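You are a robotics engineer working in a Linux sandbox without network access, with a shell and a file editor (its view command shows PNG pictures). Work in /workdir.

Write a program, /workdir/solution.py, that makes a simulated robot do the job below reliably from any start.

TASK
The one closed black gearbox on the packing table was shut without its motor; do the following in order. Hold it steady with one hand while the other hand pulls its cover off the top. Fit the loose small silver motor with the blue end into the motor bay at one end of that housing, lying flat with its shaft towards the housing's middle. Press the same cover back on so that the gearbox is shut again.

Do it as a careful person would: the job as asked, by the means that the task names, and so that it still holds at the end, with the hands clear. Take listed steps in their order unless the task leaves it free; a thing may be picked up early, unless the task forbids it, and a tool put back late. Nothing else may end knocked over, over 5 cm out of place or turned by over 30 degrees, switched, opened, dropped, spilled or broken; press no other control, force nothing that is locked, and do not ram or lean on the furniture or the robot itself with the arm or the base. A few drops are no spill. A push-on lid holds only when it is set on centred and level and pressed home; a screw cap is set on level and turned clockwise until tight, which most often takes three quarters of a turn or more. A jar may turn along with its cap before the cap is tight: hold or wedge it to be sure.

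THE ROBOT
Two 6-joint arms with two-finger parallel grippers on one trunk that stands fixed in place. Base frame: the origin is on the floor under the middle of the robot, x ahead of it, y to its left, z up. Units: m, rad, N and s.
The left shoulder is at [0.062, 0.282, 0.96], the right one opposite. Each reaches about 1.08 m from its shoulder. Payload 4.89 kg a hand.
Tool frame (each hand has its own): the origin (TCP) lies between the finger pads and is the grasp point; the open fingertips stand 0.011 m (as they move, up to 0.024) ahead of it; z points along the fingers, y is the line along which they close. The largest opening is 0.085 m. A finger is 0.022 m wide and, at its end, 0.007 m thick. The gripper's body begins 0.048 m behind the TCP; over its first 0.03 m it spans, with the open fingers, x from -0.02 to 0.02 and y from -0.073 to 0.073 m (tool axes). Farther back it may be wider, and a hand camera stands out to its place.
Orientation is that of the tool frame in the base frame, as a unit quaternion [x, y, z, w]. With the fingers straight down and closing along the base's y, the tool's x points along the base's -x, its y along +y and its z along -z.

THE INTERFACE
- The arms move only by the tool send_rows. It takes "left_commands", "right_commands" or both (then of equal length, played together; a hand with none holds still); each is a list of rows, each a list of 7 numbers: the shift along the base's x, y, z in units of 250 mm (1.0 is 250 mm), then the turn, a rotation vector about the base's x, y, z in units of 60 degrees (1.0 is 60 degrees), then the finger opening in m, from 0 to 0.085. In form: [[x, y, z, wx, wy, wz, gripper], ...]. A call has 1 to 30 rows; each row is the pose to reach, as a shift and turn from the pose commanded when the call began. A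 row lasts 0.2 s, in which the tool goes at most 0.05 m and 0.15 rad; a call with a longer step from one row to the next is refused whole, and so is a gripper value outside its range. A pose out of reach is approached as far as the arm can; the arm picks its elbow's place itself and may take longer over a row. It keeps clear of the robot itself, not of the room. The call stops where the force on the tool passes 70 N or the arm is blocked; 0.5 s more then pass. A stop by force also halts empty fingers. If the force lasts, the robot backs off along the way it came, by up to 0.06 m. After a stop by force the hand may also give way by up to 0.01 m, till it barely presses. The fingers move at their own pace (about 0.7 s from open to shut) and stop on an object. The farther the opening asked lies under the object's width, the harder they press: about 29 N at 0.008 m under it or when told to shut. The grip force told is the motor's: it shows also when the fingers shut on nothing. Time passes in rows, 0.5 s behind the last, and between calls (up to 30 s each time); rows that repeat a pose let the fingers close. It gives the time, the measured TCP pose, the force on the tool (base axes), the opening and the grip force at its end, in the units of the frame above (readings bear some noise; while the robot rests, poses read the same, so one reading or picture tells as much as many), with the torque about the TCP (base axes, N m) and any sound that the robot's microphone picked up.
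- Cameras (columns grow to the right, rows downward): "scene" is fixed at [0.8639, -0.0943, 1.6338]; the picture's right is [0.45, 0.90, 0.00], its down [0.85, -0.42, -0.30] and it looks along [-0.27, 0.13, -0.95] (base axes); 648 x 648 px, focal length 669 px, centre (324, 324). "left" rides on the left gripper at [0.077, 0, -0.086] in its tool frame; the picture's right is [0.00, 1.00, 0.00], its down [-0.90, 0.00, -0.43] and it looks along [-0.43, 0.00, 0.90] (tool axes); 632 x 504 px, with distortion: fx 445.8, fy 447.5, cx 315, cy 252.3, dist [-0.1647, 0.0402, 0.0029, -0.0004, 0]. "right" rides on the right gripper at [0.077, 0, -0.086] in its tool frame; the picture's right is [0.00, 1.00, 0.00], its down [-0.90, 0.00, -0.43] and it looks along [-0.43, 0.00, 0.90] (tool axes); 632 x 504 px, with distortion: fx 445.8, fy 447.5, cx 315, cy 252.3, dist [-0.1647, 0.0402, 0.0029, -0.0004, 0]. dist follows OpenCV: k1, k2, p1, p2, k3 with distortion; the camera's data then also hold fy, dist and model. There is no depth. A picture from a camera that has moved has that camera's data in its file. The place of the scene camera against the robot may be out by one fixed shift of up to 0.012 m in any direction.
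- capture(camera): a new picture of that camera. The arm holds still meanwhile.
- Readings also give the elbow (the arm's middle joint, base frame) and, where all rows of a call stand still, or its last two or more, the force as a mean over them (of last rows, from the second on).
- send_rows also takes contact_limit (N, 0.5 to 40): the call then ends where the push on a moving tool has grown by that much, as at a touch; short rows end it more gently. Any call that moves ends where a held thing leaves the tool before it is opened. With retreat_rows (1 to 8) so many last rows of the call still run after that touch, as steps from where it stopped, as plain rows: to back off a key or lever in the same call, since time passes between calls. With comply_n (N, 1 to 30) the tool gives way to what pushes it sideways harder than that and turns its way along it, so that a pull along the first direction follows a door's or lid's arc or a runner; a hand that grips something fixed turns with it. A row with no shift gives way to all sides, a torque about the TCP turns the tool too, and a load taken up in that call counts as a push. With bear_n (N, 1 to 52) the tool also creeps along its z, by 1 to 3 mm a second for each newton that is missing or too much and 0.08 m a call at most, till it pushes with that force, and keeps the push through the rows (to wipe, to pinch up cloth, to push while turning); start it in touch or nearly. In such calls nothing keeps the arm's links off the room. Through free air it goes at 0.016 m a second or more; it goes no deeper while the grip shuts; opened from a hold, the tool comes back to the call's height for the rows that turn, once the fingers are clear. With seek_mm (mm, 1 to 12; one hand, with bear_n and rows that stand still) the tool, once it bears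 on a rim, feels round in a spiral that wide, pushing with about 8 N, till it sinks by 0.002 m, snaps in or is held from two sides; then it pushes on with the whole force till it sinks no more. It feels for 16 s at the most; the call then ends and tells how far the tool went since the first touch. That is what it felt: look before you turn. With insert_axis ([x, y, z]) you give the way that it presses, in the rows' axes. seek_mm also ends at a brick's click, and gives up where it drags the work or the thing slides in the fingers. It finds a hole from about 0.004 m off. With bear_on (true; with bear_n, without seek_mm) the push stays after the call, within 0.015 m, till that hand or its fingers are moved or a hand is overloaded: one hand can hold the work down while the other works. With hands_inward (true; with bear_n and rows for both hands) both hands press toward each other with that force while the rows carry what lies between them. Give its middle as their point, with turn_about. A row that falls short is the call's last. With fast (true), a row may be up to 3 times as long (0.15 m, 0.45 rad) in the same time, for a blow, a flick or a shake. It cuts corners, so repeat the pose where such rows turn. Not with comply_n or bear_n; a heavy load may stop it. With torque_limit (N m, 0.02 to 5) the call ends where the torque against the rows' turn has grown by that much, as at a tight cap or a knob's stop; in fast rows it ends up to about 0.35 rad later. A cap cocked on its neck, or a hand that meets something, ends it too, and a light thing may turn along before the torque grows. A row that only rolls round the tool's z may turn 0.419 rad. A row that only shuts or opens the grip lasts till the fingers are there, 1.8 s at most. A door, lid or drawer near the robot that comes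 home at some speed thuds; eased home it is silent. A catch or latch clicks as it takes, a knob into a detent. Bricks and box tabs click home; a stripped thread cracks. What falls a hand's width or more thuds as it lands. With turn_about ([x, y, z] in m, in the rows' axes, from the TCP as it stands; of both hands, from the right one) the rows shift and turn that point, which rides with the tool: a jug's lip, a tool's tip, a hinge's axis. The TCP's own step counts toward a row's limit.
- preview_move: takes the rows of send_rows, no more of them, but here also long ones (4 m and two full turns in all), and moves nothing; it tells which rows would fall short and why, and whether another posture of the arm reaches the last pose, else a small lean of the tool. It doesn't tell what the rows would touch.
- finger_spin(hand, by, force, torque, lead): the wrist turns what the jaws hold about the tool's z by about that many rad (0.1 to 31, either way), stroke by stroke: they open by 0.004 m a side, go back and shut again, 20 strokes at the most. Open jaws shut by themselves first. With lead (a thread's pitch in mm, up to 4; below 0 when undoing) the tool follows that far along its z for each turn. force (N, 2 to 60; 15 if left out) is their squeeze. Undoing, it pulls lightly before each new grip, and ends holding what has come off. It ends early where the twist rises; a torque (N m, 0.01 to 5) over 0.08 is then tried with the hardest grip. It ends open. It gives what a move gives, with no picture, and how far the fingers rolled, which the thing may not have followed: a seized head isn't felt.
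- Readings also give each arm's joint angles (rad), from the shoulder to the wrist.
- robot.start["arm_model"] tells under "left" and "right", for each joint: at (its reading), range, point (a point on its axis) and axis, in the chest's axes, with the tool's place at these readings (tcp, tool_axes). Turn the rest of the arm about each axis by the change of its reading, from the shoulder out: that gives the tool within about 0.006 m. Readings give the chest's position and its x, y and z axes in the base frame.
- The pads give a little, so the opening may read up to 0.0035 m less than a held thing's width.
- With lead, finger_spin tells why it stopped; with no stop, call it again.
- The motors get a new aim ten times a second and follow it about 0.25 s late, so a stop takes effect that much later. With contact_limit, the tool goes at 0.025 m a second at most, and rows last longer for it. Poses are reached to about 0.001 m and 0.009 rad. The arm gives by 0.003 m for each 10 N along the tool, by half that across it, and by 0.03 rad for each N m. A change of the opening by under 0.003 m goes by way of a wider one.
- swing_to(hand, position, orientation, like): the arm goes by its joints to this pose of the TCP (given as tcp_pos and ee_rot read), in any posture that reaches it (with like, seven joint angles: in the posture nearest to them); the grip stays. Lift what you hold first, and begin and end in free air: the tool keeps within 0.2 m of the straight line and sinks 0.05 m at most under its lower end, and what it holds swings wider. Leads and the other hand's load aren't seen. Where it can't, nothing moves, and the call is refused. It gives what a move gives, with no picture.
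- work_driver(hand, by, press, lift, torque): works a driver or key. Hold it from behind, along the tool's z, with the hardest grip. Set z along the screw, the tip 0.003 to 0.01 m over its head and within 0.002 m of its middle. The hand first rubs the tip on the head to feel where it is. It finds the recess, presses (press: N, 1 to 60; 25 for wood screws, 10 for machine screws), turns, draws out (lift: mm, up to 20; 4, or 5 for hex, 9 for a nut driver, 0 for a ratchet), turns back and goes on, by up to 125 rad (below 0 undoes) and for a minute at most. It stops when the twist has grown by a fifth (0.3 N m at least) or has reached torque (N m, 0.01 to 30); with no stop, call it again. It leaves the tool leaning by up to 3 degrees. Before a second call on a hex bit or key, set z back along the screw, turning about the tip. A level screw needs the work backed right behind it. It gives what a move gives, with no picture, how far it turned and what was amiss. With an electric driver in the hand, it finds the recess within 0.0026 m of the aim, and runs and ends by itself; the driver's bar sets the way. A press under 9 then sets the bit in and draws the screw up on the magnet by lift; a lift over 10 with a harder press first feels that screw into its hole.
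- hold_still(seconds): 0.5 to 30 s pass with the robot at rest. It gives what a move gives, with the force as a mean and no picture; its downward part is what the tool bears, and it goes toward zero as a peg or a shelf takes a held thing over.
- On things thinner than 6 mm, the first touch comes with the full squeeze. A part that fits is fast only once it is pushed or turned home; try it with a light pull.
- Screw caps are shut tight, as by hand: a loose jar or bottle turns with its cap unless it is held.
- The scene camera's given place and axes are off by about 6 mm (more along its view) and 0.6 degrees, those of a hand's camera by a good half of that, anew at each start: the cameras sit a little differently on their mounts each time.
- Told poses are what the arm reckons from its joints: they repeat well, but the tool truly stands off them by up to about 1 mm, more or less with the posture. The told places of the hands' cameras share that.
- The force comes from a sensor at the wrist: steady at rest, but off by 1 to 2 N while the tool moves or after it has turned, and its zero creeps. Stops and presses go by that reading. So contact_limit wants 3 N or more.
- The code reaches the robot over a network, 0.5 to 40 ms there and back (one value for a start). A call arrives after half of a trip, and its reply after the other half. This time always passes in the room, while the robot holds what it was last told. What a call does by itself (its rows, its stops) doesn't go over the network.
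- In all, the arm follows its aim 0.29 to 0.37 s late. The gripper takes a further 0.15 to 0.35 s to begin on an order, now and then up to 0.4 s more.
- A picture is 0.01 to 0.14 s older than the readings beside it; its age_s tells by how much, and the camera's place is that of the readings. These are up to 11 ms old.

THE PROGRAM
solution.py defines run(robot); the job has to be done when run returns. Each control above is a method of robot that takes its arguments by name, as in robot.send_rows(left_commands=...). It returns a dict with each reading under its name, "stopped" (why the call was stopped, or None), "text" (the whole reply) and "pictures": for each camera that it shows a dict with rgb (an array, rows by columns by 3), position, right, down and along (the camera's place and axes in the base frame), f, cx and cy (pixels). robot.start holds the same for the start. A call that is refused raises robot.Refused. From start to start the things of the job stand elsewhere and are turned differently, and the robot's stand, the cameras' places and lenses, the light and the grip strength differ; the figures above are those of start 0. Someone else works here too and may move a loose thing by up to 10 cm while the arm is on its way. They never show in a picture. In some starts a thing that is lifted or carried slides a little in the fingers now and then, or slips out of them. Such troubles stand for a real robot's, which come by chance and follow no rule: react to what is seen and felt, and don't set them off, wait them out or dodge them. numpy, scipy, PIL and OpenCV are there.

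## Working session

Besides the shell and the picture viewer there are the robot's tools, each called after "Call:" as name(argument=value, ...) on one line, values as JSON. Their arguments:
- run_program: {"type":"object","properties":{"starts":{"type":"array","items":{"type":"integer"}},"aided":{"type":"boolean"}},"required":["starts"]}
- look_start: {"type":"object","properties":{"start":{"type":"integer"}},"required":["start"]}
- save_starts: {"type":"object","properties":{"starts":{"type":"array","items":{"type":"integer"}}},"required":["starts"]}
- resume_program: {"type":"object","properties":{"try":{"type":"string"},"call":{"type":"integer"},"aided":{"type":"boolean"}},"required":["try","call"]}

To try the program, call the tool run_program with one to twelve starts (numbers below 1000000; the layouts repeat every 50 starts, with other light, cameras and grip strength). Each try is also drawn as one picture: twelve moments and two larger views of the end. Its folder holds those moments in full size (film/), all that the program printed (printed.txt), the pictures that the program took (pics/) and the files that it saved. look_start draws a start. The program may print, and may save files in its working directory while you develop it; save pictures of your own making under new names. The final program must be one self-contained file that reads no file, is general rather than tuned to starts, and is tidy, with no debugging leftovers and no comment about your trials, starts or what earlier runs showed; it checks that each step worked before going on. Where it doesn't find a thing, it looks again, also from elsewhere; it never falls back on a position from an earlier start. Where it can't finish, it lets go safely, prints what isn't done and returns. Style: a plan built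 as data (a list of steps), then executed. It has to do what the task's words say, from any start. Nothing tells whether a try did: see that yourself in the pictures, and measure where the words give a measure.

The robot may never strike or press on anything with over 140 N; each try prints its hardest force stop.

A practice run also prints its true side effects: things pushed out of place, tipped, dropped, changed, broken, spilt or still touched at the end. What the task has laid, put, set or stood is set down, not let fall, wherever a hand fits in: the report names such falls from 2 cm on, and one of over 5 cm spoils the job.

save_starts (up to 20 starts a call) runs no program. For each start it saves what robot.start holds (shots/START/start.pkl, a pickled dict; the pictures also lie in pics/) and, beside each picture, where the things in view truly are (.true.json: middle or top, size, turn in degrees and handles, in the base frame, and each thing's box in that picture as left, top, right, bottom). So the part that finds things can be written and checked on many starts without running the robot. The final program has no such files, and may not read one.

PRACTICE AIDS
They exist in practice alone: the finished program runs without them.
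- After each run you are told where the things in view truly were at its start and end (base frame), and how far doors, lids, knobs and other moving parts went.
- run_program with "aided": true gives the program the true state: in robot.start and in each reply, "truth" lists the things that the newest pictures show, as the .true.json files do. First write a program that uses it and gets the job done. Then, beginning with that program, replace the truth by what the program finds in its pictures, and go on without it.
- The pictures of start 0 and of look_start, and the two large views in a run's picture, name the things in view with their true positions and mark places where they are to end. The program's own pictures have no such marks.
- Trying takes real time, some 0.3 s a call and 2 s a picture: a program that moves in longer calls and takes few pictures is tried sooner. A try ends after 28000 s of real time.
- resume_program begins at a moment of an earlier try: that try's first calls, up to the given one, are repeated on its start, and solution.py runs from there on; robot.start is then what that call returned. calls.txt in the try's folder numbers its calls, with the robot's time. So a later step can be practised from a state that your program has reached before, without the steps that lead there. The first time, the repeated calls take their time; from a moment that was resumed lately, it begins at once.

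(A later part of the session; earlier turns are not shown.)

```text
truly, at the start (base frame, m): closed gearbox middle [0.919, -0.141, 0.765], turned 45.0 degrees; toy motor middle [1.068, -0.095, 0.768], turned -22.0 degrees; motor bay top [0.892, -0.169, 0.762], turned 45.0 degrees; top left spares cabinet drawer middle [0.967, 0.183, 1.008], slid to 0.0 (shut 0.0, open 0.125); second left spares cabinet drawer middle [0.967, 0.183, 0.935], slid to 0.0 (shut 0.0, open 0.125)
truly, at the end (base frame, m): closed gearbox middle [0.92, -0.138, 0.765], turned 46.0 degrees; toy motor middle [0.894, -0.166, 0.77], turned 45.0 degrees; motor bay top [0.893, -0.166, 0.762], turned 46.0 degrees; gearbox cover middle [0.92, -0.138, 0.776], turned 46.0 degrees; second third spares cabinet drawer middle [1.104, 0.046, 0.935], slid to 0.0 (shut 0.0, open 0.125); toothed rack middle [1.076, 0.016, 0.775], turned -29.0 degrees; third third spares cabinet drawer middle [1.104, 0.046, 0.862], slid to 0.0 (shut 0.0, open 0.125); top third spares cabinet drawer middle [1.104, 0.046, 1.008], slid to 0.0 (shut 0.0, open 0.125); second second spares cabinet drawer middle [1.035, 0.115, 0.935], slid to 0.0 (shut 0.0, open 0.125); second right spares cabinet drawer middle [1.173, -0.023, 0.935], slid to 0.0 (shut 0.0, open 0.125); third second spares cabinet drawer middle [1.035, 0.115, 0.862], slid to 0.0 (shut 0.0, open 0.125); third right spares cabinet drawer middle [1.173, -0.023, 0.862], slid to 0.0 (shut 0.0, open 0.125); top second spares cabinet drawer middle [1.035, 0.115, 1.008], slid to 0.0 (shut 0.0, open 0.125); bottom third spares cabinet drawer middle [1.104, 0.046, 0.789], slid to 0.0 (shut 0.0, open 0.125); top right spares cabinet drawer middle [1.173, -0.023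, 1.008], slid to 0.0 (shut 0.0, open 0.125); toothed rack middle [1.103, 0.039, 0.775], turned -52.0 degrees
truly, parts that move: top left spares cabinet drawer slides from 0 (shut) to 125 (open) mm: 0 at the start, 0 to 0 on the way, 0 at the end; second left spares cabinet drawer slides from 0 (shut) to 125 (open) mm: 0 at the start, 0 to 0 on the way, 0 at the end; third left spares cabinet drawer slides from 0 (shut) to 125 (open) mm: 0 at the start, 0 to 0 on the way, 0 at the end; bottom left spares cabinet drawer slides from 0 (shut) to 125 (open) mm: 0 at the start, 0 to 0 on the way, 0 at the end; second second spares cabinet drawer slides from 0 (shut) to 125 (open) mm: 0 at the start, 0 to 0 on the way, 0 at the end; top second spares cabinet drawer slides from 0 (shut) to 125 (open) mm: 0 at the start, 0 to 0 on the way, 0 at the end; third second spares cabinet drawer slides from 0 (shut) to 125 (open) mm: 0 at the start, 0 to 0 on the way, 0 at the end; bottom second spares cabinet drawer slides from 0 (shut) to 125 (open) mm: 0 at the start, 0 to 0 on the way, 0 at the end
The motor is fitted and the gearbox is shut.

start 8429: the program ran to its end; ended at 276 s after 163 calls; force stops 0; side effects: none; picture: runs/040_start8429/film.png
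truly, at the start (base frame, m): closed gearbox middle [0.684, 0.023, 0.765], turned 45.0 degrees; toy motor middle [0.576, 0.166, 0.768], turned 27.0 degrees; motor bay top [0.656, -0.004, 0.762], turned 45.0 degrees; top left spares cabinet drawer middle [0.861, 0.218, 1.008], slid to 0.0 (shut 0.0, open 0.125); second left spares cabinet drawer middle [0.861, 0.218, 0.935], slid to 0.0 (shut 0.0, open 0.125); third left spares cabinet drawer middle [0.861, 0.218, 0.862], slid to 0.0 (shut 0.0, open 0.125); bottom left spares cabinet drawer middle [0.861, 0.218, 0.789], slid to 0.0 (shut 0.0, open 0.125); top second spares cabinet drawer middle [0.929, 0.149, 1.008], slid to 0.0 (shut 0.0, open 0.125); second second spares cabinet drawer middle [0.929, 0.149, 0.935], slid to 0.0 (shut 0.0, open 0.125); third second spares cabinet drawer middle [0.929, 0.149, 0.862], slid to 0.0 (shut 0.0, open 0.125); bottom second spares cabinet drawer middle [0.929, 0.149, 0.789], slid to 0.0 (shut 0.0, open 0.125); gearbox cover middle [0.684, 0.023, 0.776], turned 45.0 degrees; third third spares cabinet drawer middle [0.998, 0.081, 0.862], slid to 0.0 (shut 0.0, open 0.125); bottom third spares cabinet drawer middle [0.998, 0.081, 0.789], slid to 0.0 (shut 0.0, open 0.125); toothed rack middle [0.97, 0.051, 0.775], turned -29.0 degrees; toothed rack middle [0.997, 0.074, 0.775], turned -52.0 degrees
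truly, at the end (base frame, m): closed gearbox middle [0.684, 0.026, 0.765], turned 45.0 degrees; toy motor middle [0.656, -0.001, 0.77], turned 45.0 degrees; motor bay top [0.656, -0.002, 0.762], turned 45.0 degrees; gearbox cover middle [0.684, 0.026, 0.776], turned 45.0 degrees; second left spares cabinet drawer middle [0.861, 0.218, 0.935], slid to 0.0 (shut 0.0, open 0.125); third left spares cabinet drawer middle [0.861, 0.218, 0.862], slid to 0.0 (shut 0.0, open 0.125); second second spares cabinet drawer middle [0.929, 0.149, 0.935], slid to 0.0 (shut 0.0, open 0.125); top left spares cabinet drawer middle [0.861, 0.218, 1.008], slid to 0.0 (shut 0.0, open 0.125); third second spares cabinet drawer middle [0.929, 0.149, 0.862], slid to 0.0 (shut 0.0, open 0.125); top second spares cabinet drawer middle [0.929, 0.149, 1.008], slid to 0.0 (shut 0.0, open 0.125); bottom left spares cabinet drawer middle [0.861, 0.218, 0.789], slid to 0.0 (shut 0.0, open 0.125); bottom second spares cabinet drawer middle [0.929, 0.149, 0.789], slid to 0.0 (shut 0.0, open 0.125); second third spares cabinet drawer middle [0.998, 0.081, 0.935], slid to 0.0 (shut 0.0, open 0.125); third third spares cabinet drawer middle [0.998, 0.081, 0.862], slid to 0.0 (shut 0.0, open 0.125); bottom third spares cabinet drawer middle [0.998, 0.081, 0.789], slid to 0.0 (shut 0.0, open 0.125); third right spares cabinet drawer middle [1.067, 0.012, 0.862], slid to 0.0 (shut 0.0, open 0.125)
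truly, parts that move: top left spares cabinet drawer slides from 0 (shut) to 125 (open) mm: 0 at the start, 0 to 0 on the way, 0 at the end; second left spares cabinet drawer slides from 0 (shut) to 125 (open) mm: 0 at the start, 0 to 0 on the way, 0 at the end; third left spares cabinet drawer slides from 0 (shut) to 125 (open) mm: 0 at the start, 0 to 0 on the way, 0 at the end; bottom left spares cabinet drawer slides from 0 (shut) to 125 (open) mm: 0 at the start, 0 to 0 on the way, 0 at the end; top second spares cabinet drawer slides from 0 (shut) to 125 (open) mm: 0 at the start, 0 to 0 on the way, 0 at the end; second second spares cabinet drawer slides from 0 (shut) to 125 (open) mm: 0 at the start, 0 to 0 on the way, 0 at the end; third second spares cabinet drawer slides from 0 (shut) to 125 (open) mm: 0 at the start, 0 to 0 on the way, 0 at the end; bottom second spares cabinet drawer slides from 0 (shut) to 125 (open) mm: 0 at the start, 0 to 0 on the way, 0 at the end
The motor is fitted and the gearbox is shut.

start 8480: the program ran to its end; ended at 283 s after 165 calls; force stops 0; side effects: none; picture: runs/040_start8480/film.png
truly, at the start (base frame, m): closed gearbox middle [0.764, -0.128, 0.765], turned 45.0 degrees; toy motor middle [0.819, -0.058, 0.768], turned -178.0 degrees; motor bay top [0.737, -0.155, 0.762], turned 45.0 degrees; top left spares cabinet drawer middle [0.825, 0.183, 1.008], slid to 0.0 (shut 0.0, open 0.125); second left spares cabinet drawer middle [0.825, 0.183, 0.935], slid to 0.0 (shut 0.0, open 0.125); third left spares cabinet drawer middle [0.825, 0.183, 0.862], slid to 0.0 (shut 0.0, open 0.125); top second spares cabinet drawer middle [0.894, 0.114, 1.008], slid to 0.0 (shut 0.0, open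 0.125); bottom left spares cabinet drawer middle [0.825, 0.183, 0.789], slid to 0.0 (shut 0.0, open 0.125); second second spares cabinet drawer middle [0.894, 0.114, 0.935], slid to 0.0 (shut 0.0, open 0.125); third second spares cabinet drawer middle [0.894, 0.114, 0.862], slid to 0.0 (shut 0.0, open 0.125); gearbox cover middle [0.764, -0.128, 0.776], turned 45.0 degrees; bottom second spares cabinet drawer middle [0.894, 0.114, 0.789], slid to 0.0 (shut 0.0, open 0.125)
truly, at the end (base frame, m): closed gearbox middle [0.767, -0.123, 0.765], turned 46.0 degrees; toy motor middle [0.74, -0.15, 0.77], turned 46.0 degrees; motor bay top [0.74, -0.151, 0.762], turned 46.0 degrees; gearbox cover middle [0.767, -0.123, 0.776], turned 46.0 degrees; second third spares cabinet drawer middle [0.963, 0.046, 0.935], slid to 0.0 (shut 0.0, open 0.125); toothed rack middle [0.934, 0.016, 0.775], turned -29.0 degrees; third third spares cabinet drawer middle [0.963, 0.046, 0.862], slid to 0.0 (shut 0.0, open 0.125); second second spares cabinet drawer middle [0.894, 0.114, 0.935], slid to 0.0 (shut 0.0, open 0.125); top third spares cabinet drawer middle [0.963, 0.046, 1.008], slid to 0.0 (shut 0.0, open 0.125); third second spares cabinet drawer middle [0.894, 0.114, 0.862], slid to 0.0 (shut 0.0, open 0.125); second right spares cabinet drawer middle [1.031, -0.023, 0.935], slid to 0.0 (shut 0.0, open 0.125); top second spares cabinet drawer middle [0.894, 0.114, 1.008], slid to 0.0 (shut 0.0, open 0.125); third right spares cabinet drawer middle [1.031, -0.023, 0.862], slid to 0.0 (shut 0.0, open 0.125); bottom third spares cabinet drawer middle [0.963, 0.046, 0.789], slid to 0.0 (shut 0.0, open 0.125); toothed rack middle [0.962, 0.039, 0.775], turned -52.0 degrees; top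 right spares cabinet drawer middle [1.031, -0.023, 1.008], slid to 0.0 (shut 0.0, open 0.125)
truly, parts that move: top left spares cabinet drawer slides from 0 (shut) to 125 (open) mm: 0 at the start, 0 to 0 on the way, 0 at the end; second left spares cabinet drawer slides from 0 (shut) to 125 (open) mm: 0 at the start, 0 to 0 on the way, 0 at the end; third left spares cabinet drawer slides from 0 (shut) to 125 (open) mm: 0 at the start, 0 to 0 on the way, 0 at the end; top second spares cabinet drawer slides from 0 (shut) to 125 (open) mm: 0 at the start, 0 to 0 on the way, 0 at the end; bottom left spares cabinet drawer slides from 0 (shut) to 125 (open) mm: 0 at the start, 0 to 0 on the way, 0 at the end; second second spares cabinet drawer slides from 0 (shut) to 125 (open) mm: 0 at the start, 0 to 0 on the way, 0 at the end; third second spares cabinet drawer slides from 0 (shut) to 125 (open) mm: 0 at the start, 0 to 0 on the way, 0 at the end; bottom second spares cabinet drawer slides from 0 (shut) to 125 (open) mm: 0 at the start, 0 to 0 on the way, 0 at the end
The motor is fitted and the gearbox is shut.

start 8532: the program ran to its end; ended at 265 s after 156 calls; force stops 0; side effects: none; picture: runs/040_start8532/film.png
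truly, at the start (base frame, m): closed gearbox middle [0.758, 0.02, 0.765], turned 45.0 degrees; toy motor middle [0.86, 0.014, 0.768], turned -86.0 degrees; motor bay top [0.731, -0.008, 0.762], turned 45.0 degrees; gearbox cover middle [0.758, 0.02, 0.776], turned 45.0 degrees; top left spares cabinet drawer middle [0.932, 0.218, 1.008], slid to 0.0 (shut 0.0, open 0.125); second left spares cabinet drawer middle [0.932, 0.218, 0.935], slid to 0.0 (shut 0.0, open 0.125); third left spares cabinet drawer middle [0.932, 0.218, 0.862], slid to 0.0 (shut 0.0, open 0.125); bottom left spares cabinet drawer middle [0.932, 0.218, 0.789], slid to 0.0 (shut 0.0, open 0.125); second second spares cabinet drawer middle [1.0, 0.149, 0.935], slid to 0.0 (shut 0.0, open 0.125); third second spares cabinet drawer middle [1.0, 0.149, 0.862], slid to 0.0 (shut 0.0, open 0.125)
truly, at the end (base frame, m): closed gearbox middle [0.761, 0.021, 0.765], turned 45.0 degrees; toy motor middle [0.734, -0.006, 0.77], turned 45.0 degrees; motor bay top [0.733, -0.007, 0.762], turned 45.0 degrees; gearbox cover middle [0.761, 0.021, 0.776], turned 44.0 degrees; second left spares cabinet drawer middle [0.932, 0.218, 0.935], slid to 0.0 (shut 0.0, open 0.125); third left spares cabinet drawer middle [0.932, 0.218, 0.862], slid to 0.0 (shut 0.0, open 0.125); second second spares cabinet drawer middle [1.0, 0.149, 0.935], slid to 0.0 (shut 0.0, open 0.125); top left spares cabinet drawer middle [0.932, 0.218, 1.008], slid to 0.0 (shut 0.0, open 0.125); third second spares cabinet drawer middle [1.0, 0.149, 0.862], slid to 0.0 (shut 0.0, open 0.125); bottom left spares cabinet drawer middle [0.932, 0.218, 0.789], slid to 0.0 (shut 0.0, open 0.125); bottom second spares cabinet drawer middle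 [1.0, 0.149, 0.789], slid to 0.0 (shut 0.0, open 0.125); third third spares cabinet drawer middle [1.069, 0.081, 0.862], slid to 0.0 (shut 0.0, open 0.125); bottom third spares cabinet drawer middle [1.069, 0.081, 0.789], slid to 0.0 (shut 0.0, open 0.125); third right spares cabinet drawer middle [1.137, 0.012, 0.862], slid to 0.0 (shut 0.0, open 0.125); bottom right spares cabinet drawer middle [1.137, 0.012, 0.789], slid to 0.0 (shut 0.0, open 0.125)
truly, parts that move: top left spares cabinet drawer slides from 0 (shut) to 125 (open) mm: 0 at the start, 0 to 0 on the way, 0 at the end; second left spares cabinet drawer slides from 0 (shut) to 125 (open) mm: 0 at the start, 0 to 0 on the way, 0 at the end; third left spares cabinet drawer slides from 0 (shut) to 125 (open) mm: 0 at the start, 0 to 0 on the way, 0 at the end; bottom left spares cabinet drawer slides from 0 (shut) to 125 (open) mm: 0 at the start, 0 to 0 on the way, 0 at the end; second second spares cabinet drawer slides from 0 (shut) to 125 (open) mm: 0 at the start, 0 to 0 on the way, 0 at the end; third second spares cabinet drawer slides from 0 (shut) to 125 (open) mm: 0 at the start, 0 to 0 on the way, 0 at the end; bottom second spares cabinet drawer slides from 0 (shut) to 125 (open) mm: 0 at the start, 0 to 0 on the way, 0 at the end; third third spares cabinet drawer slides from 0 (shut) to 125 (open) mm: 0 at the start, 0 to 0 on the way, 0 at the end
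The motor is fitted and the gearbox is shut.

start 8583: the program ran to its end; ended at 267 s after 161 calls; force stops 0; side effects: none; picture: runs/040_start8583/film.png
truly, at the start (base frame, m): closed gearbox middle [0.788, -0.151, 0.765], turned 45.0 degrees; toy motor middle [0.678, -0.133, 0.768], turned -116.0 degrees; motor bay top [0.76, -0.178, 0.762], turned 45.0 degrees; top left spares cabinet drawer middle [0.825, 0.183, 1.008], slid to 0.0 (shut 0.0, open 0.125); second left spares cabinet drawer middle [0.825, 0.183, 0.935], slid to 0.0 (shut 0.0, open 0.125); third left spares cabinet drawer middle [0.825, 0.183, 0.862], slid to 0.0 (shut 0.0, open 0.125); bottom left spares cabinet drawer middle [0.825, 0.183, 0.789], slid to 0.0 (shut 0.0, open 0.125); top second spares cabinet drawer middle [0.894, 0.114, 1.008], slid to 0.0 (shut 0.0, open 0.125); second second spares cabinet drawer middle [0.894, 0.114, 0.935], slid to 0.0 (shut 0.0, open 0.125); third second spares cabinet drawer middle [0.894, 0.114, 0.862], slid to 0.0 (shut 0.0, open 0.125); bottom second spares cabinet drawer middle [0.894, 0.114, 0.789], slid to 0.0 (shut 0.0, open 0.125); top third spares cabinet drawer middle [0.963, 0.046, 1.008], slid to 0.0 (shut 0.0, open 0.125); second third spares cabinet drawer middle [0.963, 0.046, 0.935], slid to 0.0 (shut 0.0, open 0.125); gearbox cover middle [0.788, -0.151, 0.776], turned 45.0 degrees; third third spares cabinet drawer middle [0.963, 0.046, 0.862], slid to 0.0 (shut 0.0, open 0.125); toothed rack middle [0.934, 0.016, 0.775], turned -29.0 degrees
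truly, at the end (base frame, m): closed gearbox middle [0.788, -0.149, 0.765], turned 45.0 degrees; toy motor middle [0.761, -0.176, 0.77], turned 45.0 degrees; motor bay top [0.76, -0.176, 0.762], turned 45.0 degrees; gearbox cover middle [0.788, -0.149, 0.776], turned 44.0 degrees; toothed rack middle [0.934, 0.016, 0.775], turned -29.0 degrees; second third spares cabinet drawer middle [0.963, 0.046, 0.935], slid to 0.0 (shut 0.0, open 0.125); third third spares cabinet drawer middle [0.963, 0.046, 0.862], slid to 0.0 (shut 0.0, open 0.125); second right spares cabinet drawer middle [1.031, -0.023, 0.935], slid to 0.0 (shut 0.0, open 0.125); top third spares cabinet drawer middle [0.963, 0.046, 1.008], slid to 0.0 (shut 0.0, open 0.125); third right spares cabinet drawer middle [1.031, -0.023, 0.862], slid to 0.0 (shut 0.0, open 0.125); second second spares cabinet drawer middle [0.894, 0.114, 0.935], slid to 0.0 (shut 0.0, open 0.125); top right spares cabinet drawer middle [1.031, -0.023, 1.008], slid to 0.0 (shut 0.0, open 0.125); third second spares cabinet drawer middle [0.894, 0.114, 0.862], slid to 0.0 (shut 0.0, open 0.125); bottom third spares cabinet drawer middle [0.963, 0.046, 0.789], slid to 0.0 (shut 0.0, open 0.125); toothed rack middle [0.962, 0.039, 0.775], turned -52.0 degrees; top second spares cabinet drawer middle [0.894, 0.114, 1.008], slid to 0.0 (shut 0.0, open 0.125)
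truly, parts that move: top left spares cabinet drawer slides from 0 (shut) to 125 (open) mm: 0 at the start, 0 to 0 on the way, 0 at the end; second left spares cabinet drawer slides from 0 (shut) to 125 (open) mm: 0 at the start, 0 to 0 on the way, 0 at the end; third left spares cabinet drawer slides from 0 (shut) to 125 (open) mm: 0 at the start, 0 to 0 on the way, 0 at the end; bottom left spares cabinet drawer slides from 0 (shut) to 125 (open) mm: 0 at the start, 0 to 0 on the way, 0 at the end; top second spares cabinet drawer slides from 0 (shut) to 125 (open) mm: 0 at the start, 0 to 0 on the way, 0 at the end; second second spares cabinet drawer slides from 0 (shut) to 125 (open) mm: 0 at the start, 0 to 0 on the way, 0 at the end; third second spares cabinet drawer slides from 0 (shut) to 125 (open) mm: 0 at the start, 0 to 0 on the way, 0 at the end; bottom second spares cabinet drawer slides from 0 (shut) to 125 (open) mm: 0 at the start, 0 to 0 on the way, 0 at the end
The motor is fitted and the gearbox is shut.

start 8635: the program ran to its end; ended at 296 s after 175 calls; force stops 0; side effects: none; picture: runs/040_start8635/film.png
truly, at the start (base frame, m): closed gearbox middle [0.779, -0.071, 0.765], turned 45.0 degrees; toy motor middle [0.875, -0.092, 0.768], turned 137.0 degrees; motor bay top [0.751, -0.099, 0.762], turned 45.0 degrees; second left spares cabinet drawer middle [0.861, 0.218, 0.935], slid to 0.0 (shut 0.0, open 0.125); third left spares cabinet drawer middle [0.861, 0.218, 0.862], slid to 0.0 (shut 0.0, open 0.125); gearbox cover middle [0.779, -0.071, 0.776], turned 45.0 degrees; bottom left spares cabinet drawer middle [0.861, 0.218, 0.789], slid to 0.0 (shut 0.0, open 0.125); third second spares cabinet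 drawer middle [0.929, 0.15, 0.862], slid to 0.0 (shut 0.0, open 0.125)
truly, at the end (base frame, m): closed gearbox middle [0.78, -0.071, 0.765], turned 44.0 degrees; motor bay top [0.752, -0.099, 0.762], turned 44.0 degrees; gearbox cover middle [0.78, -0.071, 0.776], turned 44.0 degrees; second third spares cabinet drawer middle [0.998, 0.081, 0.935], slid to 0.0 (shut 0.0, open 0.125); second second spares cabinet drawer middle [0.929, 0.15, 0.935], slid to 0.0 (shut 0.0, open 0.125); toothed rack middle [0.97, 0.052, 0.775], turned -29.0 degrees; third third spares cabinet drawer middle [0.998, 0.081, 0.862], slid to 0.0 (shut 0.0, open 0.125); third second spares cabinet drawer middle [0.929, 0.15, 0.862], slid to 0.0 (shut 0.0, open 0.125); bottom third spares cabinet drawer middle [0.998, 0.081, 0.789], slid to 0.0 (shut 0.0, open 0.125); bottom second spares cabinet drawer middle [0.929, 0.15, 0.789], slid to 0.0 (shut 0.0, open 0.125); second right spares cabinet drawer middle [1.067, 0.013, 0.935], slid to 0.0 (shut 0.0, open 0.125); second left spares cabinet drawer middle [0.861, 0.218, 0.935], slid to 0.0 (shut 0.0, open 0.125); toothed rack middle [0.997, 0.075, 0.775], turned -52.0 degrees; third right spares cabinet drawer middle [1.067, 0.013, 0.862], slid to 0.0 (shut 0.0, open 0.125); third left spares cabinet drawer middle [0.861, 0.218, 0.862], slid to 0.0 (shut 0.0, open 0.125); top right spares cabinet drawer middle [1.067, 0.013, 1.008], slid to 0.0 (shut 0.0, open 0.125)
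truly, parts that move: second left spares cabinet drawer slides from 0 (shut) to 125 (open) mm: 0 at the start, 0 to 0 on the way, 0 at the end; third left spares cabinet drawer slides from 0 (shut) to 125 (open) mm: 0 at the start, 0 to 0 on the way, 0 at the end; bottom left spares cabinet drawer slides from 0 (shut) to 125 (open) mm: 0 at the start, 0 to 0 on the way, 0 at the end; third second spares cabinet drawer slides from 0 (shut) to 125 (open) mm: 0 at the start, 0 to 0 on the way, 0 at the end; top left spares cabinet drawer slides from 0 (shut) to 125 (open) mm: 0 at the start, 0 to 0 on the way, 0 at the end; second second spares cabinet drawer slides from 0 (shut) to 125 (open) mm: 0 at the start, 0 to 0 on the way, 0 at the end; bottom second spares cabinet drawer slides from 0 (shut) to 125 (open) mm: 0 at the start, 0 to 0 on the way, 0 at the end; second third spares cabinet drawer slides from 0 (shut) to 125 (open) mm: 0 at the start, 0 to 0 on the way, 0 at the end
Could not bring the gearbox to the holding hand: the gearbox slipped out of the fingers.
The motor is fitted and the gearbox is shut.

start 8686: the program ran to its end; ended at 315 s after 181 calls; force stops 0; side effects: none; picture: runs/040_start8686/film.png
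truly, at the start (base frame, m): closed gearbox middle [0.698, 0.009, 0.765], turned 45.0 degrees; toy motor middle [0.555, 0.22, 0.768], turned -126.0 degrees; motor bay top [0.67, -0.018, 0.762], turned 45.0 degrees; gearbox cover middle [0.698, 0.009, 0.776], turned 45.0 degrees; third left spares cabinet drawer middle [0.861, 0.218, 0.862], slid to 0.0 (shut 0.0, open 0.125); bottom left spares cabinet drawer middle [0.861, 0.218, 0.789], slid to 0.0 (shut 0.0, open 0.125)
truly, at the end (base frame, m): closed gearbox middle [0.701, 0.013, 0.765], turned 45.0 degrees; toy motor middle [0.674, -0.013, 0.77], turned 44.0 degrees; motor bay top [0.673, -0.014, 0.762], turned 45.0 degrees; gearbox cover middle [0.701, 0.013, 0.776], turned 44.0 degrees; second left spares cabinet drawer middle [0.861, 0.218, 0.935], slid to 0.0 (shut 0.0, open 0.125); third left spares cabinet drawer middle [0.861, 0.218, 0.862], slid to 0.0 (shut 0.0, open 0.125); second second spares cabinet drawer middle [0.929, 0.149, 0.935], slid to 0.0 (shut 0.0, open 0.125); third second spares cabinet drawer middle [0.929, 0.149, 0.862], slid to 0.0 (shut 0.0, open 0.125); top left spares cabinet drawer middle [0.861, 0.218, 1.008], slid to 0.0 (shut 0.0, open 0.125); top second spares cabinet drawer middle [0.929, 0.149, 1.008], slid to 0.0 (shut 0.0, open 0.125); bottom left spares cabinet drawer middle [0.861, 0.218, 0.789], slid to 0.0 (shut 0.0, open 0.125); bottom second spares cabinet drawer middle [0.929, 0.149, 0.789], slid to 0.0 (shut 0.0, open 0.125); second third spares cabinet drawer middle [0.998, 0.081, 0.935], slid to 0.0 (shut 0.0, open 0.125); third third spares cabinet drawer middle [0.998, 0.081, 0.862], slid to 0.0 (shut 0.0, open 0.125); bottom third spares cabinet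 drawer middle [0.998, 0.081, 0.789], slid to 0.0 (shut 0.0, open 0.125); third right spares cabinet drawer middle [1.067, 0.012, 0.862], slid to 0.0 (shut 0.0, open 0.125)
truly, parts that move: third left spares cabinet drawer slides from 0 (shut) to 125 (open) mm: 0 at the start, 0 to 0 on the way, 0 at the end; bottom left spares cabinet drawer slides from 0 (shut) to 125 (open) mm: 0 at the start, 0 to 0 on the way, 0 at the end; top left spares cabinet drawer slides from 0 (shut) to 125 (open) mm: 0 at the start, 0 to 0 on the way, 0 at the end; second left spares cabinet drawer slides from 0 (shut) to 125 (open) mm: 0 at the start, 0 to 0 on the way, 0 at the end; top second spares cabinet drawer slides from 0 (shut) to 125 (open) mm: 0 at the start, 0 to 0 on the way, 0 at the end; second second spares cabinet drawer slides from 0 (shut) to 125 (open) mm: 0 at the start, 0 to 0 on the way, 0 at the end; third second spares cabinet drawer slides from 0 (shut) to 125 (open) mm: 0 at the start, 0 to 0 on the way, 0 at the end; bottom second spares cabinet drawer slides from 0 (shut) to 125 (open) mm: 0 at the start, 0 to 0 on the way, 0 at the end
The motor is fitted and the gearbox is shut.

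start 8737: the program ran to its end; ended at 247 s after 149 calls; force stops 0; side effects: none; picture: runs/040_start8737/film.png
truly, at the start (base frame, m): closed gearbox middle [0.865, -0.088, 0.765], turned 45.0 degrees; toy motor middle [0.739, 0.109, 0.768], turned -55.0 degrees; motor bay top [0.838, -0.115, 0.762], turned 45.0 degrees; top left spares cabinet drawer middle [0.932, 0.218, 1.008], slid to 0.0 (shut 0.0, open 0.125); second left spares cabinet drawer middle [0.932, 0.218, 0.935], slid to 0.0 (shut 0.0, open 0.125); third left spares cabinet drawer middle [0.932, 0.218, 0.862], slid to 0.0 (shut 0.0, open 0.125); top second spares cabinet drawer middle [1.0, 0.149, 1.008], slid to 0.0 (shut 0.0, open 0.125); second second spares cabinet drawer middle [1.0, 0.149, 0.935], slid to 0.0 (shut 0.0, open 0.125); bottom left spares cabinet drawer middle [0.932, 0.218, 0.789], slid to 0.0 (shut 0.0, open 0.125); third second spares cabinet drawer middle [1.0, 0.149, 0.862], slid to 0.0 (shut 0.0, open 0.125); top third spares cabinet drawer middle [1.069, 0.081, 1.008], slid to 0.0 (shut 0.0, open 0.125); bottom second spares cabinet drawer middle [1.0, 0.149, 0.789], slid to 0.0 (shut 0.0, open 0.125)
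truly, at the end (base frame, m): closed gearbox middle [0.866, -0.084, 0.765], turned 45.0 degrees; toy motor middle [0.839, -0.11, 0.77], turned 45.0 degrees; motor bay top [0.838, -0.111, 0.762], turned 45.0 degrees; gearbox cover middle [0.866, -0.084, 0.776], turned 45.0 degrees; second third spares cabinet drawer middle [1.069, 0.081, 0.935], slid to 0.0 (shut 0.0, open 0.125); toothed rack middle [1.04, 0.051, 0.775], turned -29.0 degrees; third third spares cabinet drawer middle [1.069, 0.081, 0.862], slid to 0.0 (shut 0.0, open 0.125); second second spares cabinet drawer middle [1.0, 0.149, 0.935], slid to 0.0 (shut 0.0, open 0.125); third second spares cabinet drawer middle [1.0, 0.149, 0.862], slid to 0.0 (shut 0.0, open 0.125); top third spares cabinet drawer middle [1.069, 0.081, 1.008], slid to 0.0 (shut 0.0, open 0.125); top second spares cabinet drawer middle [1.0, 0.149, 1.008], slid to 0.0 (shut 0.0, open 0.125); bottom third spares cabinet drawer middle [1.069, 0.081, 0.789], slid to 0.0 (shut 0.0, open 0.125); third right spares cabinet drawer middle [1.137, 0.012, 0.862], slid to 0.0 (shut 0.0, open 0.125); toothed rack middle [1.068, 0.074, 0.775], turned -52.0 degrees; bottom second spares cabinet drawer middle [1.0, 0.149, 0.789], slid to 0.0 (shut 0.0, open 0.125); second left spares cabinet drawer middle [0.932, 0.218, 0.935], slid to 0.0 (shut 0.0, open 0.125)
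truly, parts that move: top left spares cabinet drawer slides from 0 (shut) to 125 (open) mm: 0 at the start, 0 to 0 on the way, 0 at the end; second left spares cabinet drawer slides from 0 (shut) to 125 (open) mm: 0 at the start, 0 to 0 on the way, 0 at the end; third left spares cabinet drawer slides from 0 (shut) to 125 (open) mm: 0 at the start, 0 to 0 on the way, 0 at the end; top second spares cabinet drawer slides from 0 (shut) to 125 (open) mm: 0 at the start, 0 to 0 on the way, 0 at the end; second second spares cabinet drawer slides from 0 (shut) to 125 (open) mm: 0 at the start, 0 to 0 on the way, 0 at the end; bottom left spares cabinet drawer slides from 0 (shut) to 125 (open) mm: 0 at the start, 0 to 0 on the way, 0 at the end; third second spares cabinet drawer slides from 0 (shut) to 125 (open) mm: 0 at the start, 0 to 0 on the way, 0 at the end; top third spares cabinet drawer slides from 0 (shut) to 125 (open) mm: 0 at the start, 0 to 0 on the way, 0 at the end
The motor is fitted and the gearbox is shut.

start 8788: the program ran to its end; ended at 284 s after 175 calls; force stops 0; side effects: none; picture: runs/040_start8788/film.png
truly, at the start (base frame, m): closed gearbox middle [0.908, -0.2, 0.765], turned 45.0 degrees; toy motor middle [0.815, 0.039, 0.768], turned -173.0 degrees; motor bay top [0.881, -0.228, 0.762], turned 45.0 degrees; top left spares cabinet drawer middle [0.896, 0.183, 1.008], slid to 0.0 (shut 0.0, open 0.125); second left spares cabinet drawer middle [0.896, 0.183, 0.935], slid to 0.0 (shut 0.0, open 0.125); third left spares cabinet drawer middle [0.896, 0.183, 0.862], slid to 0.0 (shut 0.0, open 0.125); top second spares cabinet drawer middle [0.965, 0.115, 1.008], slid to 0.0 (shut 0.0, open 0.125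); second second spares cabinet drawer middle [0.965, 0.115, 0.935], slid to 0.0 (shut 0.0, open 0.125); bottom left spares cabinet drawer middle [0.896, 0.183, 0.789], slid to 0.0 (shut 0.0, open 0.125); third second spares cabinet drawer middle [0.965, 0.115, 0.862], slid to 0.0 (shut 0.0, open 0.125)
truly, at the end (base frame, m): closed gearbox middle [0.911, -0.196, 0.765], turned 45.0 degrees; toy motor middle [0.885, -0.224, 0.77], turned 45.0 degrees; motor bay top [0.884, -0.224, 0.762], turned 45.0 degrees; gearbox cover middle [0.911, -0.196, 0.776], turned 45.0 degrees; second right spares cabinet drawer middle [1.102, -0.023, 0.935], slid to 0.0 (shut 0.0, open 0.125); third right spares cabinet drawer middle [1.102, -0.023, 0.862], slid to 0.0 (shut 0.0, open 0.125); second third spares cabinet drawer middle [1.033, 0.046, 0.935], slid to 0.0 (shut 0.0, open 0.125); toothed rack middle [1.005, 0.016, 0.775], turned -29.0 degrees; top right spares cabinet drawer middle [1.102, -0.023, 1.008], slid to 0.0 (shut 0.0, open 0.125); third third spares cabinet drawer middle [1.033, 0.046, 0.862], slid to 0.0 (shut 0.0, open 0.125); top third spares cabinet drawer middle [1.033, 0.046, 1.008], slid to 0.0 (shut 0.0, open 0.125); bottom right spares cabinet drawer middle [1.102, -0.023, 0.789], slid to 0.0 (shut 0.0, open 0.125); bottom third spares cabinet drawer middle [1.033, 0.046, 0.789], slid to 0.0 (shut 0.0, open 0.125); toothed rack middle [1.033, 0.039, 0.775], turned -52.0 degrees; second second spares cabinet drawer middle [0.965, 0.115, 0.935], slid to 0.0 (shut 0.0, open 0.125); third second spares cabinet drawer middle [0.965, 0.115, 0.862], slid to 0.0 (shut 0.0, open 0.125)
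truly, parts that move: top left spares cabinet drawer slides from 0 (shut) to 125 (open) mm: 0 at the start, 0 to 0 on the way, 0 at the end; second left spares cabinet drawer slides from 0 (shut) to 125 (open) mm: 0 at the start, 0 to 0 on the way, 0 at the end; third left spares cabinet drawer slides from 0 (shut) to 125 (open) mm: 0 at the start, 0 to 0 on the way, 0 at the end; top second spares cabinet drawer slides from 0 (shut) to 125 (open) mm: 0 at the start, 0 to 0 on the way, 0 at the end; second second spares cabinet drawer slides from 0 (shut) to 125 (open) mm: 0 at the start, 0 to 0 on the way, 0 at the end; bottom left spares cabinet drawer slides from 0 (shut) to 125 (open) mm: 0 at the start, 0 to 0 on the way, 0 at the end; third second spares cabinet drawer slides from 0 (shut) to 125 (open) mm: 0 at the start, 0 to 0 on the way, 0 at the end; bottom second spares cabinet drawer slides from 0 (shut) to 125 (open) mm: 0 at the start, 0 to 0 on the way, 0 at the end
The motor is fitted and the gearbox is shut.
```

```bash
cd /workdir; cat > dev/endpics.py <<'E'
import sys, glob
from PIL import Image, ImageDraw
out, runs = sys.argv[1], sys.argv[2:]
rows=[]
for r in runs:
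    fs=sorted(glob.glob(f'runs/{r}/pics/*_right.png'))
    rows.append((r,fs[-6:]))
W,H=300,400
m=Image.new('RGB',(6*W,len(rows)*H))
for j,(r,fs) in enumerate(rows):
    for i,f in enumerate(fs):
        im=Image.open(f).crop((166,10,466,410))
        ImageDraw.Draw(im).text((4,4),r[-4:]+' '+f.split('/')[-1],fill='yellow')
        m.paste(im,(i*W,j*H))
m.save(out)
E
python3 dev/endpics.py dev/check_040.png 040_start8327 040_start8635 040_start8737
```

```text
(no output)
```

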